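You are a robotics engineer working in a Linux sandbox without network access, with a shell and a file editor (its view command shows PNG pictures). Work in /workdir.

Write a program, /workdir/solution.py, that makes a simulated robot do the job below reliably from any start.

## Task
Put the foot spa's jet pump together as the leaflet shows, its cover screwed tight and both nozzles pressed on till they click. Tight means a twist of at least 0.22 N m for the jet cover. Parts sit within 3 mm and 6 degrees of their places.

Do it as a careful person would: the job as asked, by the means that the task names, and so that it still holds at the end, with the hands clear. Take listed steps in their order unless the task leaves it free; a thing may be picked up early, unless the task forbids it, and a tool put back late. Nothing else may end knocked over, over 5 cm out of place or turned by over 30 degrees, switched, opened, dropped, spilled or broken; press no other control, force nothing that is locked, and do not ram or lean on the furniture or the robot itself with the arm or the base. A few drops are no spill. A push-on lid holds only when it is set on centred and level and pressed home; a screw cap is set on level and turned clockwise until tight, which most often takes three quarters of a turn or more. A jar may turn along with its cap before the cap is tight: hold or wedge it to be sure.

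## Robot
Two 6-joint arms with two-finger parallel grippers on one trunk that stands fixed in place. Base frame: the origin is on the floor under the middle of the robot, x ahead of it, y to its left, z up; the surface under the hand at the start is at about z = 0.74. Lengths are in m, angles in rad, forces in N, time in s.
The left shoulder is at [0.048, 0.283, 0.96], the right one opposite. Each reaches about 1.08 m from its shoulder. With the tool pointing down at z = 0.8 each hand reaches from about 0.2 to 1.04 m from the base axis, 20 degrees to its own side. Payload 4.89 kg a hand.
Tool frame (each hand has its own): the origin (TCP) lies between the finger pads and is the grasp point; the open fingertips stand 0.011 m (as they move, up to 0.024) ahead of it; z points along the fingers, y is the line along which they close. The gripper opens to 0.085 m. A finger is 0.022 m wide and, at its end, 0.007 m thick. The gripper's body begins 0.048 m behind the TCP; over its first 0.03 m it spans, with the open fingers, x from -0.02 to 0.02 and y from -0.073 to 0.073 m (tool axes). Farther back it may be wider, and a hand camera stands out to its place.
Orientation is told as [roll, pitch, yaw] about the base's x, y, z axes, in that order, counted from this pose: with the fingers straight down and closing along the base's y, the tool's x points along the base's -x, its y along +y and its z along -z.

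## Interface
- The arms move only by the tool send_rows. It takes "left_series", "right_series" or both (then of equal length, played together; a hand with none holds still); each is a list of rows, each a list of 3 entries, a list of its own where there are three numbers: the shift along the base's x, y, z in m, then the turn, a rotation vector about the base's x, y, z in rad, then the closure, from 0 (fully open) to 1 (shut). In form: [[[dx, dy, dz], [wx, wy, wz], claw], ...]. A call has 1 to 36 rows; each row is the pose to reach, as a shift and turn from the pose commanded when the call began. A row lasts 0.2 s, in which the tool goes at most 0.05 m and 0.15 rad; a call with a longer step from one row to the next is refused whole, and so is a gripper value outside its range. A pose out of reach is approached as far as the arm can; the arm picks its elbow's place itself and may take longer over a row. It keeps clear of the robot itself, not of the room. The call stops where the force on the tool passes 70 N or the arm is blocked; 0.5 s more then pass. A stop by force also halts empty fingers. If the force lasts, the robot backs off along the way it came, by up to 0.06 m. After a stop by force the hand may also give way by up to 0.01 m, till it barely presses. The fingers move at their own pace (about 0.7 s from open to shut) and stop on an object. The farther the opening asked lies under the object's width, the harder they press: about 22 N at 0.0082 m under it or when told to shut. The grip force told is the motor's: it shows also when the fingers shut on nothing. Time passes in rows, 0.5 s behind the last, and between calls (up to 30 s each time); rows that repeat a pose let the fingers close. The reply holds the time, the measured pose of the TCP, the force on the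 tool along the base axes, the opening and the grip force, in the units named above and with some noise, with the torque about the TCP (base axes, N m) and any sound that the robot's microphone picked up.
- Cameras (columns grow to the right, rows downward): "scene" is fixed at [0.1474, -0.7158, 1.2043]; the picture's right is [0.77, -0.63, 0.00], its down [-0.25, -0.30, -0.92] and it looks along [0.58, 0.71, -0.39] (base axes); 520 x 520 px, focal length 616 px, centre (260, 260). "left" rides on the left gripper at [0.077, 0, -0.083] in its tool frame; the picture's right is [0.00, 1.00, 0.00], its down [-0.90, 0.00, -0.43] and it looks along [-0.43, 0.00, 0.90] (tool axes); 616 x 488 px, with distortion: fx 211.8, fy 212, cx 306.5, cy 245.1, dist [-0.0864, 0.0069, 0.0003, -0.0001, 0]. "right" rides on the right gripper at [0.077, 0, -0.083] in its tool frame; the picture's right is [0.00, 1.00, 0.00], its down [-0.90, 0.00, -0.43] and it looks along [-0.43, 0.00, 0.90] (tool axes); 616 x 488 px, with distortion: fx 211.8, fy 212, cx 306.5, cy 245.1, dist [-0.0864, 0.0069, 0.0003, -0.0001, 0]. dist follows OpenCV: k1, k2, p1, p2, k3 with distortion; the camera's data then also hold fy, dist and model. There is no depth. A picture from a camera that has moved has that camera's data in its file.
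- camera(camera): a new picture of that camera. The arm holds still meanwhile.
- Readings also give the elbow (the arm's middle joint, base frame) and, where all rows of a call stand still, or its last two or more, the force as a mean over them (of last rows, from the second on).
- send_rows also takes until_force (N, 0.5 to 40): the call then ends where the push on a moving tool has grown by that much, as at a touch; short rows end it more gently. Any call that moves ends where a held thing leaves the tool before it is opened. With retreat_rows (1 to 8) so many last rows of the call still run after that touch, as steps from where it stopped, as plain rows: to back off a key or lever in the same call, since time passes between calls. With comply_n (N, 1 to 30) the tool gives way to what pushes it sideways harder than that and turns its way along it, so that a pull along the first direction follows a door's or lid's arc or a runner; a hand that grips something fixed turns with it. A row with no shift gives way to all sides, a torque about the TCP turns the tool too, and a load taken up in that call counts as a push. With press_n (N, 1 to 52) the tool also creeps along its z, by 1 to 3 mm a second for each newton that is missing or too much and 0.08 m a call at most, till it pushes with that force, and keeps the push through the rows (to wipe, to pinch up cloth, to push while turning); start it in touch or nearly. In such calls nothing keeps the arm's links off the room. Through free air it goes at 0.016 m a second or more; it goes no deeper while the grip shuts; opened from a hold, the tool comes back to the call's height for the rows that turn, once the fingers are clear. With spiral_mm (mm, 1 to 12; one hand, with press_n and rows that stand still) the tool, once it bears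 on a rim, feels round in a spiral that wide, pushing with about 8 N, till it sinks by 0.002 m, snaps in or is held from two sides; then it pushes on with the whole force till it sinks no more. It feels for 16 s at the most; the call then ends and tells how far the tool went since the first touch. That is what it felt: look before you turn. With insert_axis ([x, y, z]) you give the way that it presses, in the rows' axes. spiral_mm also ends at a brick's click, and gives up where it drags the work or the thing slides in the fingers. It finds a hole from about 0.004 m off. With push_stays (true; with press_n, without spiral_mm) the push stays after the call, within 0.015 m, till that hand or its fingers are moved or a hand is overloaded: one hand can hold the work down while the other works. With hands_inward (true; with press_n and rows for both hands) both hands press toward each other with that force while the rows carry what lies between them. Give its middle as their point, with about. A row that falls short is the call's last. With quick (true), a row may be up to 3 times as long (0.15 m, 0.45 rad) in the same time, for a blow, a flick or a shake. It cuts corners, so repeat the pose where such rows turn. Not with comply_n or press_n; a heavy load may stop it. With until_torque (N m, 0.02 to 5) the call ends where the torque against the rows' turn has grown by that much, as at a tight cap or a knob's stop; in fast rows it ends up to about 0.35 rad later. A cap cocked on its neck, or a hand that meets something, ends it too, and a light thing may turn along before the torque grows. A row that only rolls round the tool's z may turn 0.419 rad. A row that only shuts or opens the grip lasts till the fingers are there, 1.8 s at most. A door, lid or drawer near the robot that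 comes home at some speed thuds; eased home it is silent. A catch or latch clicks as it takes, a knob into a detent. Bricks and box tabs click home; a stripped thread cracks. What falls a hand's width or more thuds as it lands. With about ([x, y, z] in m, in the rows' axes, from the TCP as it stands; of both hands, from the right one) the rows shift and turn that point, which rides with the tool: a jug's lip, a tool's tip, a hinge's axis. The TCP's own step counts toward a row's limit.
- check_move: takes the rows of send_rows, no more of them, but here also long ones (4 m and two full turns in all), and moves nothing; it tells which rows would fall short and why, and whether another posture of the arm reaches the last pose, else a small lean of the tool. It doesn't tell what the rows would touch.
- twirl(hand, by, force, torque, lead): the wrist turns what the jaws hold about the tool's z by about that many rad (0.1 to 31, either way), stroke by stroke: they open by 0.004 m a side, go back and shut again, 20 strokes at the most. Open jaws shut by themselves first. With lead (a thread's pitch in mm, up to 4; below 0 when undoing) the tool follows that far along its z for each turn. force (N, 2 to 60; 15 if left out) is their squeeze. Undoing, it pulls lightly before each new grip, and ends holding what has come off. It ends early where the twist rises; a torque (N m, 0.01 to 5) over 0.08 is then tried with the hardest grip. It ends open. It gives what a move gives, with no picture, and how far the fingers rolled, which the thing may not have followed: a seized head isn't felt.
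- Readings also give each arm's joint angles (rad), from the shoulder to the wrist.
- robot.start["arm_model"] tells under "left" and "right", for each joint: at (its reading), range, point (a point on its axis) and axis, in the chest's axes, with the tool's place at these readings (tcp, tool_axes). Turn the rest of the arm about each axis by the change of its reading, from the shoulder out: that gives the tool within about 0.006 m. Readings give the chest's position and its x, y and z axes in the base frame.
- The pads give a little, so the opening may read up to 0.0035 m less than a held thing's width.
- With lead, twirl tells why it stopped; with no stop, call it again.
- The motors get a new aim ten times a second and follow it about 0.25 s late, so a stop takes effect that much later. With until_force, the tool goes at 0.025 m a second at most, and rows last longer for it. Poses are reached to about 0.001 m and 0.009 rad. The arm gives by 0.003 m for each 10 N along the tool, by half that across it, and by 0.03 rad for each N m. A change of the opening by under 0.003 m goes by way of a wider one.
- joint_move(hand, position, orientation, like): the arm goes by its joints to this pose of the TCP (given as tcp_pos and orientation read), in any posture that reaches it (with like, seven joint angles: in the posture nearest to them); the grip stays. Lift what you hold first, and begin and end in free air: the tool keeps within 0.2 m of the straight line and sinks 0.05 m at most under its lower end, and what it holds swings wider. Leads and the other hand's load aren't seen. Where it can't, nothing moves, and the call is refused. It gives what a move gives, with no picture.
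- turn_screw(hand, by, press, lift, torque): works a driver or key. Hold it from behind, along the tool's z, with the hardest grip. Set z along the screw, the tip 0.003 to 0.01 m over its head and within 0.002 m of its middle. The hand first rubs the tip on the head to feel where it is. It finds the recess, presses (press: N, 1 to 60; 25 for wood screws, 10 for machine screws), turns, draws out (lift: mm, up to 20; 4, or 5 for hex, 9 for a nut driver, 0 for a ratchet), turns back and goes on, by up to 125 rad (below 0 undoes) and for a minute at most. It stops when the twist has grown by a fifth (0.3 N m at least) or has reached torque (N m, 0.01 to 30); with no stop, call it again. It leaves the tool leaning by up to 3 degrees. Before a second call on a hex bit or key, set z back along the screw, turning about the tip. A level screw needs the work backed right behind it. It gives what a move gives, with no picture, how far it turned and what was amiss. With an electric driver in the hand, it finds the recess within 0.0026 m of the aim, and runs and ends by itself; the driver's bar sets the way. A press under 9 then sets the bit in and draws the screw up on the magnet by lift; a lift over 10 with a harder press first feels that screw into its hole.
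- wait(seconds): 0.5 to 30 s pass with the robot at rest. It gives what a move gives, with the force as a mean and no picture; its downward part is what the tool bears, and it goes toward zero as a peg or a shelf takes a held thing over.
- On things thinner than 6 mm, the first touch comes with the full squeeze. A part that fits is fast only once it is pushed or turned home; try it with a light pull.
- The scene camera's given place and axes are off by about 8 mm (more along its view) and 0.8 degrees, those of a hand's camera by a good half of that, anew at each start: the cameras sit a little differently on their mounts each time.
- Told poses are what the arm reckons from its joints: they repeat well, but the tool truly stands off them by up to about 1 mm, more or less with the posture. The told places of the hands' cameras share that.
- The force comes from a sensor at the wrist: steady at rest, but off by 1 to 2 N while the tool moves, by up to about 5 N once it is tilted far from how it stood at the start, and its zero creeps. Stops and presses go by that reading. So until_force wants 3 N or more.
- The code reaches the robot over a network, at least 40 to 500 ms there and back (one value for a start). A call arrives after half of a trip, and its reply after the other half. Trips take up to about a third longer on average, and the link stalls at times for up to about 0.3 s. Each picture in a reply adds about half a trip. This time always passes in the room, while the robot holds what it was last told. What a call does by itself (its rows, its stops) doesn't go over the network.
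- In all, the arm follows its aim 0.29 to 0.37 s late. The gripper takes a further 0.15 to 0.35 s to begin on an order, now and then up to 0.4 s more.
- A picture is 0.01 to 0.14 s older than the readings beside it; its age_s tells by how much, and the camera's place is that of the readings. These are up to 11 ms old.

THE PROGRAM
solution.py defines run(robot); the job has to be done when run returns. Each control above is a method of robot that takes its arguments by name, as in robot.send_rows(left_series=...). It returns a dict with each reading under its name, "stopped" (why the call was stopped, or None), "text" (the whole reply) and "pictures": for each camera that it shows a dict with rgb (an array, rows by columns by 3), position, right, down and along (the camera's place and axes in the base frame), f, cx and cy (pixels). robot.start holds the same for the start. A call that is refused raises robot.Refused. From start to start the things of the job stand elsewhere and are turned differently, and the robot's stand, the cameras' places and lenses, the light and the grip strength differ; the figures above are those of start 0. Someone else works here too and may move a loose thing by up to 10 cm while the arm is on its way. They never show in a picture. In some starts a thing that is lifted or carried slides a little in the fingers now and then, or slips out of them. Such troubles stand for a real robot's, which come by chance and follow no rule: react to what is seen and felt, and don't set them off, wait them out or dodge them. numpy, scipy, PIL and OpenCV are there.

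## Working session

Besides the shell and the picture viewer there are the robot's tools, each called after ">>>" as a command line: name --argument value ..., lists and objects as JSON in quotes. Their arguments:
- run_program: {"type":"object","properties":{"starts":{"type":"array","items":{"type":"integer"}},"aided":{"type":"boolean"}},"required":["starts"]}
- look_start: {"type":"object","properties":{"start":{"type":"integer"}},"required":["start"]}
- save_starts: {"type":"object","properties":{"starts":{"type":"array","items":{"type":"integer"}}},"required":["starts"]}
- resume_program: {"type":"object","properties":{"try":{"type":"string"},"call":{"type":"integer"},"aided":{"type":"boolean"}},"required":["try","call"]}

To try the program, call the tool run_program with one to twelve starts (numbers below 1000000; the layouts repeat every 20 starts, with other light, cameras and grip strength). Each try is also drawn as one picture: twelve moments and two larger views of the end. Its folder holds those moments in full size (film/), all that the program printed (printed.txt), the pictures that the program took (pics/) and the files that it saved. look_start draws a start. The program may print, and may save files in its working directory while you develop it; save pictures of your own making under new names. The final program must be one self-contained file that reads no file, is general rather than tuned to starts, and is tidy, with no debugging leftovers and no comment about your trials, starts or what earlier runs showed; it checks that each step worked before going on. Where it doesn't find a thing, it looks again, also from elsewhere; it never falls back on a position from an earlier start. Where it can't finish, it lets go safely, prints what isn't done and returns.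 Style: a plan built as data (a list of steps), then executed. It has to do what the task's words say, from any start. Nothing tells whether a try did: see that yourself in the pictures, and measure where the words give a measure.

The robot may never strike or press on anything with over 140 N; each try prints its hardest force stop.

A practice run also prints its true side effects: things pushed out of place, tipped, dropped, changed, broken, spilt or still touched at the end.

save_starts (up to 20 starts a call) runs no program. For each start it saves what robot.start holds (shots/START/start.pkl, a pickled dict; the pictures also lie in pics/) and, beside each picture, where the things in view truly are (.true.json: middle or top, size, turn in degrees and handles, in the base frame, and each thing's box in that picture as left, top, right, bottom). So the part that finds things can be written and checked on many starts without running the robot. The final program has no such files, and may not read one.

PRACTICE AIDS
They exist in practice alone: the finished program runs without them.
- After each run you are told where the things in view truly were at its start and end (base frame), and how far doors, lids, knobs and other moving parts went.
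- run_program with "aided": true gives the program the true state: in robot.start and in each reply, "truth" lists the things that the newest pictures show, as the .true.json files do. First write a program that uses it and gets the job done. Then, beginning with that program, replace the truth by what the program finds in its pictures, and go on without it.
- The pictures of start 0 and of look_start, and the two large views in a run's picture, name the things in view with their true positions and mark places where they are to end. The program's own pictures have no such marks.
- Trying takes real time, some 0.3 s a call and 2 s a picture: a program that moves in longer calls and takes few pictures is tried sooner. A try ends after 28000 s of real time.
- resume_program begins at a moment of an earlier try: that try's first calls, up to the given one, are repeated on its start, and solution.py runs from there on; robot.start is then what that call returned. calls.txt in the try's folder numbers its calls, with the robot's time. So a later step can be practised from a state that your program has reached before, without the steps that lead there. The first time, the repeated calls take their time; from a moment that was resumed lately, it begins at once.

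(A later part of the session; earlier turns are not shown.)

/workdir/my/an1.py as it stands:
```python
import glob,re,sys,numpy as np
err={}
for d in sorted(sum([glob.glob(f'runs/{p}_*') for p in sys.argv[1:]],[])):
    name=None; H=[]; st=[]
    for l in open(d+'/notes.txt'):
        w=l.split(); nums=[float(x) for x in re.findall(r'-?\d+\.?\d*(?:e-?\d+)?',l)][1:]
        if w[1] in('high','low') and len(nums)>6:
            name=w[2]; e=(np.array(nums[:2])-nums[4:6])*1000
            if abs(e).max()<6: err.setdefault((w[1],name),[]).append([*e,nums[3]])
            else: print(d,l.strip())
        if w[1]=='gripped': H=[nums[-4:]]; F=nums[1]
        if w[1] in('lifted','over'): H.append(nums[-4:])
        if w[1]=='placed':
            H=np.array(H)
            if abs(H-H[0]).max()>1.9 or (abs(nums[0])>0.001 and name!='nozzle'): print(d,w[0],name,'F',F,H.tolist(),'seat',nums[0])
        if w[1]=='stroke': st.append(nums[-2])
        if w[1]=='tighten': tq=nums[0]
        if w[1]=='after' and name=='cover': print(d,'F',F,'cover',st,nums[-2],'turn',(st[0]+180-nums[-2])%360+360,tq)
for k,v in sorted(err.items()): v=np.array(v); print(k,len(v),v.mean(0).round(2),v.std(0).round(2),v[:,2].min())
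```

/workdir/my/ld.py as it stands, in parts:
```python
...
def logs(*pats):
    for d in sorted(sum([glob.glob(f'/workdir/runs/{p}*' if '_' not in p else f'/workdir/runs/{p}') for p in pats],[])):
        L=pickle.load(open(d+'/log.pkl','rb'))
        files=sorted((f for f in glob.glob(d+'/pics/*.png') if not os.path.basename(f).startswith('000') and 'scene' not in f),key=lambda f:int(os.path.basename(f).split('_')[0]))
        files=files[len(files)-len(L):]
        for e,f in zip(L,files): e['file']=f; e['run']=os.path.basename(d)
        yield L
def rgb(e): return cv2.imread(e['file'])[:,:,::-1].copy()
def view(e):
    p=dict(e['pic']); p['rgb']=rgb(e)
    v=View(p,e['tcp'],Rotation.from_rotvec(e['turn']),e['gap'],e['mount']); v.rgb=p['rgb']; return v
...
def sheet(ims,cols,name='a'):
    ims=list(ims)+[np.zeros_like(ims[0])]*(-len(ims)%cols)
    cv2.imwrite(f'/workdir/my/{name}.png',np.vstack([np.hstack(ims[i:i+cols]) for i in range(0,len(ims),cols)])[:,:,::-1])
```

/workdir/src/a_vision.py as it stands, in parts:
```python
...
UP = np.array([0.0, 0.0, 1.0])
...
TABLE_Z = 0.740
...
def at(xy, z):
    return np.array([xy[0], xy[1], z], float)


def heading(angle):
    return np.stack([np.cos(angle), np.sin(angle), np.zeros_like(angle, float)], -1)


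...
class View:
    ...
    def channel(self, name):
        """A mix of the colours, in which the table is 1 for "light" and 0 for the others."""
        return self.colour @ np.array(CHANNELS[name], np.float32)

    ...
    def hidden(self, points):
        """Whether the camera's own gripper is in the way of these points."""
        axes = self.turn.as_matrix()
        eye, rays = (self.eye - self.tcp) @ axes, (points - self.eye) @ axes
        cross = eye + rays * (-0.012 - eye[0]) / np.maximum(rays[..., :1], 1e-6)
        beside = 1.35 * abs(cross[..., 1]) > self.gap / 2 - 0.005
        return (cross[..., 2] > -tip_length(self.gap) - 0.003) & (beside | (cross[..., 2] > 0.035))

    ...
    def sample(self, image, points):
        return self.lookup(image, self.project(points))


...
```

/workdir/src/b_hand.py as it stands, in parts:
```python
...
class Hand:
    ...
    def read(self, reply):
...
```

View /workdir/my/a.png

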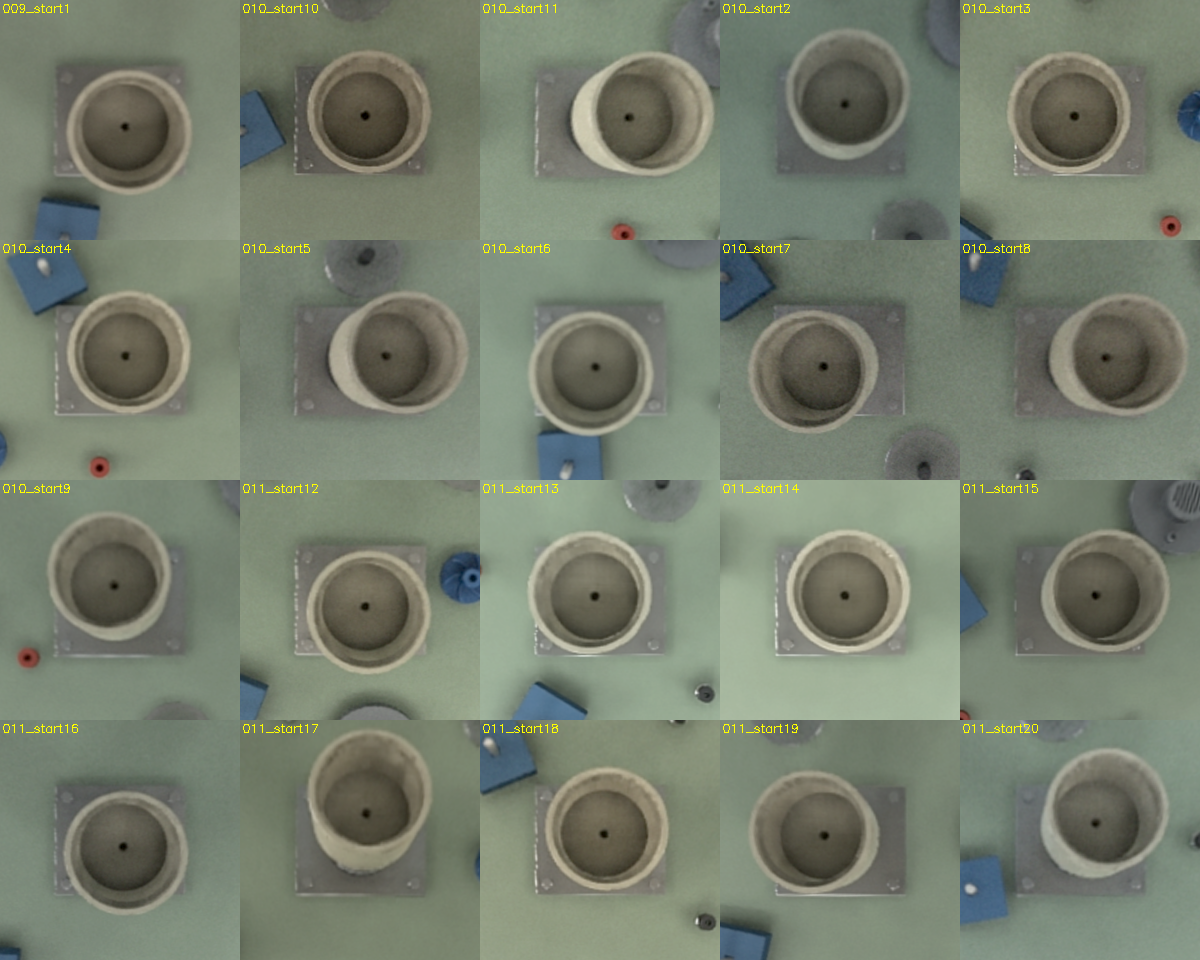

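```bash
cd /workdir && cat > my/t2.py <<'E'
exec(open('/workdir/my/ld.py').read())
PLATE = (0.065, 0.055)
def step_across(view, image, points, normals, step):
    """The mean rise (up to 1) of the image from behind each row of points to before it."""
    rise = view.sample(image, points + normals) - view.sample(image, points - normals)
    return np.nan_to_num(np.tanh(rise / step) * ~view.hidden(points)).mean(1)

def plate_yaw(view, middle):
    yaws = np.arange(0, np.pi, 0.01)[:, None]
    grey, score = view.channel("grey"), 0
    for k in range(4):
        out, along = heading(yaws + k * np.pi / 2), heading(yaws + (k + 1) * np.pi / 2)
        side = out * PLATE[k % 2] + along * np.linspace(-1, 1, 30)[:, None] * PLATE[1 - k % 2]
        score += step_across(view, grey, at(middle, TABLE_Z + 0.003) + side, -0.003 * out, 0.06)
    return yaws[score.argmax(), 0], score.max()

def leaflet_foot(view, housing):
    yaw, distance = (a.reshape(-1, 1) for a in np.meshgrid(np.arange(-0.5, 0.5, 0.02), np.arange(0.1, 0.4, 0.004)))
    feet = at(housing, TABLE_Z) + distance[..., None] * heading(yaw)
    lines = feet + np.linspace(-0.2, 0.2, 60)[:, None] * heading(yaw + np.pi / 2)
    score = step_across(view, view.channel("cream"), lines, 0.005 * heading(yaw), 0.08)
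    best = score.argmax()
    return feet[best, 0], yaw[best, 0], score[best]
for L in logs('009','010','011'):
    lf=[t for e in L for t in (e['truth'] or []) if 'leaflet' in t['name']][0]
    H=[e['housing'] for e in L if e['housing'] is not None][-1]
    M={x['side']:x['mount'] for x in L}
    out=[]
    for e in [L[0]]+[e for e in L if e['tag'][0]=='cal' and e['side']=='left'][:1]:
        e['mount']=M[e['side']]; v=view(e); y,s=plate_yaw(v,H); f,ly,ls=leaflet_foot(v,H)
        out+=[np.degrees(y),s,(lf['centre']-f)@heading(np.radians(lf['yaw']+90)),np.degrees(ly)-lf['yaw']-90,ls]
    print(L[0]['run'],np.round(out,3))
E
python3 my/t2.py
```

```text
009_start1 [90.527  2.197  0.096 -0.438  0.679 89.954  1.954  0.096  0.708  0.539]
010_start10 [89.381  2.347  0.096 -0.854  0.327 89.381  2.051  0.096 -0.854  0.426]
010_start11 [90.527  1.913  0.098 -0.292  0.576 89.954  2.081  0.098 -0.292  0.491]
010_start2 [89.381  2.065  0.096  0.     0.43  89.954  2.008  0.096  0.     0.551]
010_start3 [89.381  2.293  0.095 -0.146  0.318 89.954  2.384  0.095 -1.292  0.312]
010_start4 [89.954  2.573  0.098  0.     0.627 89.954  2.233  0.098  0.     0.588]
010_start5 [89.954  1.923  0.097  0.167  0.523 89.381  2.259  0.093 -0.979  0.535]
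010_start6 [89.954  2.098  0.096  0.     0.723 89.381  2.024  0.096  1.146  0.422]
010_start7 [91.673  1.914  0.096  0.     0.711 89.954  2.178  0.096  0.     0.456]
010_start8 [89.954  1.872  0.1   -2.146  0.428 88.808  2.101  0.096 -1.     0.552]
010_start9 [91.1    1.764  0.096  0.     0.41  89.954  2.165  0.096  1.146  0.401]
011_start12 [90.527  2.57   0.097  0.     0.681 89.381  2.275  0.097  0.     0.478]
011_start13 [89.954  2.206  0.094  0.     0.365 89.954  2.251  0.094  0.     0.411]
011_start14 [89.954  2.67   0.096  2.292  0.307 89.381  2.225  0.096  0.     0.439]
011_start15 [90.527  1.916  0.094 -0.562  0.77  89.954  1.914  0.094 -0.562  0.701]
011_start16 [89.954  2.703  0.094 -0.146  0.605 89.381  2.528  0.094 -0.146  0.378]
011_start17 [88.236  2.247  0.096 -1.146  0.415 89.381  2.075  0.096 -1.146  0.574]
011_start18 [89.954  2.756  0.096 -0.146  0.643 89.381  2.27   0.096 -0.146  0.57 ]
011_start19 [89.954  1.954  0.096  0.     0.36  89.381  2.032  0.096  0.     0.413]
011_start20 [89.381  1.83   0.095 -0.146  0.436 89.954  2.034  0.095 -0.146  0.584]
011_start21 [89.954  2.468  0.093  0.708  0.762 89.954  1.944  0.093  0.708  0.541]
011_start22 [89.381  1.899  0.096  0.     0.501 89.381  1.952  0.092 -1.146  0.423]
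011_start30 [89.954  2.61   0.096  0.292  0.413 89.381  2.126  0.096  0.292  0.468]
```

```bash
cd /workdir && python3 - <<'E'
exec(open('/workdir/my/ld.py').read())
L=next(logs('011_start17'))
ims=[rgb(e) for e in L if e['tag'][0] in('first','survey')][:4]
sheet([np.ascontiguousarray((255*(im/255)**.7).astype(np.uint8)) for im in ims],2)
E
```

```text
(no output)
```

View /workdir/my/a.png

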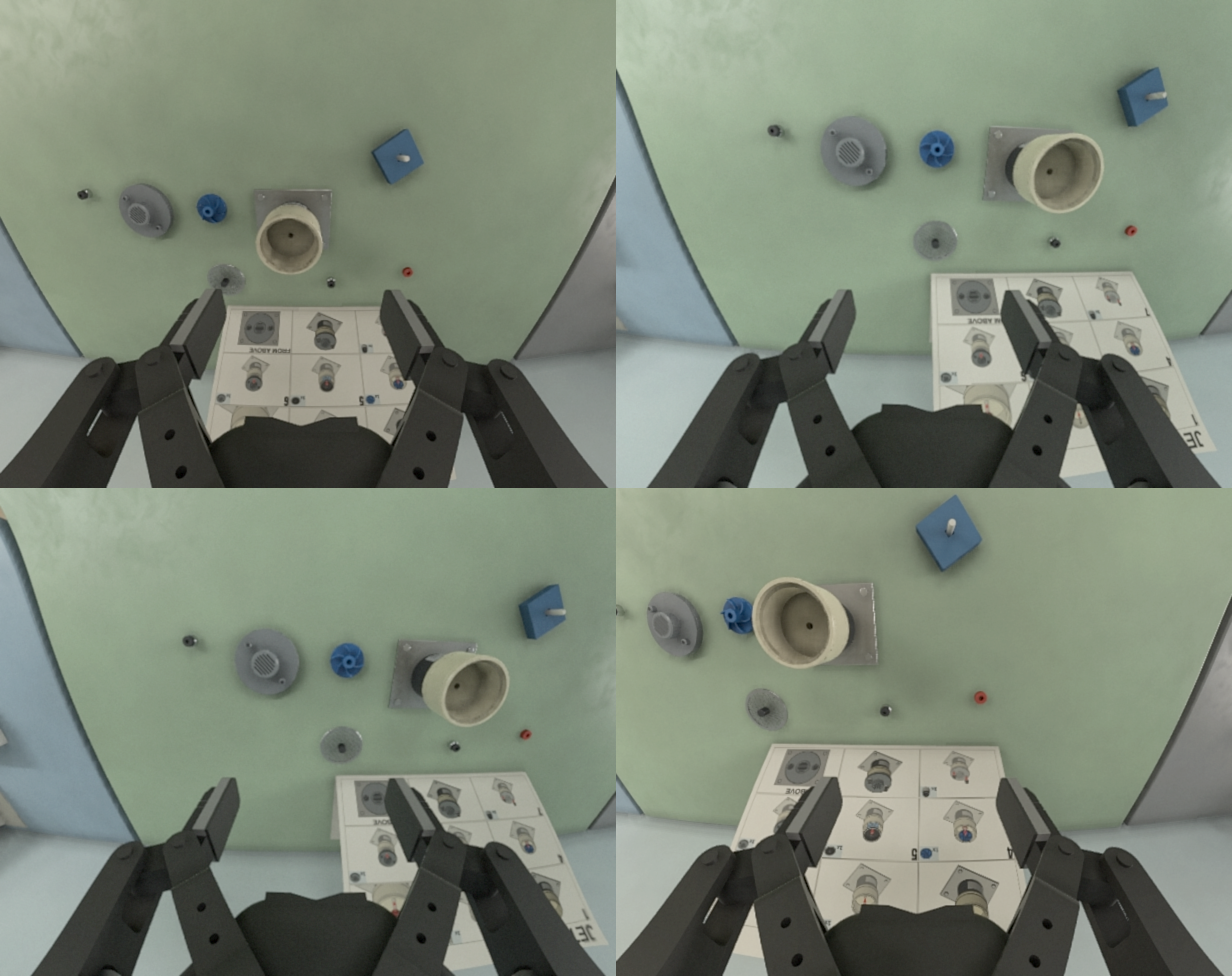

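```bash
cd /workdir && python3 my/an1.py 009 010 011 | cut -c1-200; for r in 010_start4 010_start7 011_start13; do grep -E "tighten" runs/$r/notes.txt | awk '{printf "%s@%s ", $3,$4}'; echo; done
```

```text
runs/009_start1 F 40.2 cover [118.0, -62.0, 135.0] 128.0 turn 530.0 0.36
runs/010_start10 F 21.0 cover [117.0, -63.0, 139.0] 131.0 turn 526.0 0.26
runs/010_start10 173 low nozzle [0.8306 -0.2687 0.74] 0 ((0.91 -0.314 0.749) 175 0)
runs/010_start11 138 cover F 19.8 [[-0.2, -0.2, -25.2, 0.0], [-0.6, -0.1, -25.8, 0.0], [-0.8, 0.3, -27.5, 0.0]] seat 0.0017
runs/010_start11 F 19.8 cover [115.0, -65.0, 135.0] 123.0 turn 532.0 0.35
runs/010_start2 F 39.4 cover [-64.0, 116.0, -47.0] -55.0 turn 531.0 0.34
runs/010_start3 F 32.5 cover [75.0, -106.0, 94.0] 84.0 turn 531.0 0.35
runs/010_start4 68 bush F 24.0 [[1.8, 0.7, -20.7, 0.0], [1.5, 0.6, -20.6, 0.0], [2.1, 0.7, -18.4, 0.0]] seat -0.0024
runs/010_start4 F 23.7 cover [112.0, -68.0, 124.0] 120.0 turn 532.0 0.37
runs/010_start5 F 35.1 cover [-70.0, 110.0, -52.0] -62.0 turn 532.0 0.35
runs/010_start6 F 31.8 cover [-106.0, 75.0, -89.0] -97.0 turn 531.0 0.37
runs/010_start7 F 27.2 cover [-102.0, 78.0, -84.0] -90.0 turn 528.0 0.35
runs/010_start8 F 21.8 cover [-70.0, 110.0, -59.0] -61.0 turn 531.0 0.35
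runs/010_start9 68 bush F 27.3 [[0.6, -0.7, -21.6, 0.0], [1.1, -0.4, -22.1, 0.0], [1.1, -0.6, -21.6, 0.0]] seat 0.0281
runs/010_start9 F 28.4 cover [-62.0, 118.0, -43.0] -53.0 turn 531.0 0.36
runs/011_start12 F 39.7 cover [-111.0, 69.0, -94.0] -101.0 turn 530.0 0.37
runs/011_start13 F 40.0 cover [120.0, -60.0, 136.0] 130.0 turn 530.0 0.35
runs/011_start14 F 42.7 cover [117.0, -63.0, 135.0] 128.0 turn 529.0 0.36
runs/011_start15 F 36.3 cover [114.0, -66.0, 132.0] 122.0 turn 532.0 0.36
runs/011_start16 90 impeller F 44.8 [[-0.5, -0.9, -28.5, 0.0], [-0.3, -0.6, -28.9, 0.0], [-0.0, -0.2, -30.4, 0.0]] seat 0.0018
runs/011_start16 F 43.8 cover [119.0, -61.0, 135.0] 128.0 turn 531.0 0.34
runs/011_start17 57 low bush [0.9141 0.2897 0.74] 0 ((0.88 0.368 0.744) -67 0)
runs/011_start17 F 36.7 cover [114.0, -66.0, 132.0] 123.0 turn 531.0 0.34
runs/011_start18 113 screen F 32.2 [[-0.2, -0.8, -21.2, 0.0], [0.5, -0.7, -21.7, 0.0], [0.9, -0.7, -21.6, 0.0]] seat 0.0056
runs/011_start18 F 32.0 cover [70.0, -110.0, 88.0] 79.0 turn 531.0 0.36
runs/011_start19 F 36.8 cover [-101.0, 79.0, -83.0] -93.0 turn 532.0 0.35
runs/011_start20 F 22.4 cover [113.0, -67.0, 131.0] 125.0 turn 528.0 0.25
runs/011_start21 46 shaft F 40.3 [[0.7, 0.0, -29.2, 1.0], [0.4, -0.5, -28.5, 0.0], [-0.1, -0.4, -29.3, 1.0]] seat 0.0091
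runs/011_start21 57 low bush [0.6091 0.3833 0.74] 0 ((0.652 0.328 0.744) 46 0)
runs/011_start21 F 40.9 cover [118.0, -62.0, 135.0] 128.0 turn 530.0 0.35
runs/011_start22 F 40.3 cover [-66.0, 114.0, -47.0] -55.0 turn 529.0 0.34
runs/011_start30 79 low impeller [0.7884 0.2612 0.74] 0 ((0.709 0.277 0.751) -102 0)
runs/011_start30 F 22.3 cover [117.0, -63.0, 135.0] 126.0 turn 531.0 0.37
('high', 'bush') 25 [-0.64  0.01  0.9 ] [0.58 0.49 0.1 ] 0.7286
('high', 'cover') 23 [ 0.1  -0.13  0.93] [0.58 0.54 0.06] 0.7292
('high', 'impeller') 24 [-0.25  0.08  0.96] [0.5  0.48 0.04] 0.8843
('high', 'nozzle') 43 [-0.37 -0.09  0.95] [0.61 0.61 0.07] 0.7119
('high', 'screen') 21 [-0.17  0.11  0.79] [0.67 0.59 0.1 ] 0.6015
('high', 'shaft') 23 [-0.27 -0.17  0.93] [0.63 0.73 0.1 ] 0.6327
('low', 'bush') 23 [-0.21 -0.04  0.94] [0.39 0.49 0.07] 0.8
('low', 'cover') 23 [0.31 0.02 0.81] [0.52 0.7  0.1 ] 0.5938
('low', 'impeller') 23 [0.19 0.05 0.84] [0.69 0.4  0.04] 0.7603
('low', 'nozzle') 42 [-0.08  0.03  0.98] [0.44 0.47 0.02] 0.918
('low', 'screen') 21 [ 0.09 -0.    0.78] [0.54 0.45 0.09] 0.5639
('low', 'shaft') 23 [-0.02  0.08  0.92] [0.63 0.53 0.07] 0.7347
0.32@-0.821 0.33@-0.85 0.37@-0.88 
0.22@-1.489 0.28@-1.517 0.31@-1.544 0.35@-1.577 
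0.27@-0.789 0.3@-0.817 0.32@-0.846 0.35@-0.873 
```

```bash
cd /workdir && python3 - <<'E'
exec(open('/workdir/my/ld.py').read())
for L in list(logs('010'))[:6]:
    lf=[t for e in L for t in (e['truth'] or []) if 'leaflet' in t['name']][0]
    yaw=np.radians(lf['yaw']+90); f=at(lf['centre'],TABLE_Z)-0.096*heading(yaw)
    sl=np.radians(np.arange(45,80,0.5)); S=0
    for e in [e for e in L if e['tag'][0]=='survey']:
        v=view(e); im=v.channel('cream')
        for s in (1,-1):
            n=s*heading(yaw+np.pi/2)
            P=f+0.21*n+np.linspace(0.02,0.25,40)[None,:,None]*(np.cos(sl)[:,None,None]*heading(yaw)+np.sin(sl)[:,None,None]*UP)
            S=S+np.nan_to_num(np.tanh((v.sample(im,P-.003*n)-v.sample(im,P+.003*n))/.1)).mean(1)
    print(np.degrees(sl[S.argmax()]),S.max())
E
```

```text
61.50000000000001 3.81407
61.0 3.5308952
61.50000000000001 5.103613
61.50000000000001 3.8378417
61.50000000000001 4.0736012
61.50000000000001 3.684032
```

```bash
cd /workdir && for r in 010_start10 011_start20 010_start11 010_start8 011_start30; do grep -E " stroke stopped" runs/$r/notes.txt | sed 's/.*measured one//'; grep -E "tighten" runs/$r/notes.txt | awk '{printf "%s@%s ", $3,$4}'; echo; done; grep -h ">>" runs/01[01]*/notes.txt | sed 's/^[0-9]* *//; s/[0-9.]\+/N/g' | sort | uniq -c | sort -rn | cut -c1-330
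```

```text
 [0.707 0.0597 0.8784] [0.8 0.7 0.4] -0.16 [0 0 -0.8205] (0.002 0.003 -0.821) ((0.707 0.06 0.853) 139 0)
0.15@-0.834 0.13@-0.866 0.09@-0.894 0.14@-0.923 0.15@-0.953 0.18@-0.981 0.21@-1.011 0.23@-1.042 0.23@-1.07 0.26@-1.1 
 [0.7572 0.0094 0.8784] [-1 0.1 -1.2] -0.23 [0 0 -0.8905] (0.004 0.005 -0.89) ((0.757 0.01 0.853) 131 0)
0.21@-0.894 0.24@-0.925 0.29@-0.955 0.29@-0.986 0.29@-1.019 0.24@-1.046 0.21@-1.077 0.18@-1.11 0.2@-1.142 0.25@-1.166 
 [0.7061 -0.0388 0.8807] [-0.1 0.6 0.2] -0.19 [0 0 -1.023] (0.004 -0.001 -1.023) ((0.707 -0.04 0.853) 135 0)
0.21@-1.044 0.23@-1.075 0.24@-1.105 0.27@-1.135 0.28@-1.164 0.3@-1.19 0.32@-1.218 0.35@-1.249 
 [0.7074 -0.0406 0.8793] [0.9 0.3 -0.9] -0.18 [0 0 -0.9086] (0.002 -0.004 -0.909) ((0.707 -0.04 0.853) -59 0)
0.32@-0.918 0.35@-0.953 
 [0.7071 0.0591 0.8787] [0.3 -0.3 0.6] -0.19 [0 0 -0.7777] (0 -0.003 -0.777) ((0.707 0.06 0.853) 135 0)
0.22@-0.791 0.25@-0.822 0.26@-0.85 0.3@-0.88 0.33@-0.907 0.37@-0.941 
     39 >> (heard: snap)
     16 >> (stopped in row N (right hand): the torque grew by the amount asked; the commanded pose is now the measured one)
      6 >> (stopped in row N (left hand): the torque grew by the amount asked; the commanded pose is now the measured one)
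      1 >> (heard: thud stopped in row N (right hand): the held thing left the tool; the commanded pose is now the measured one)
```

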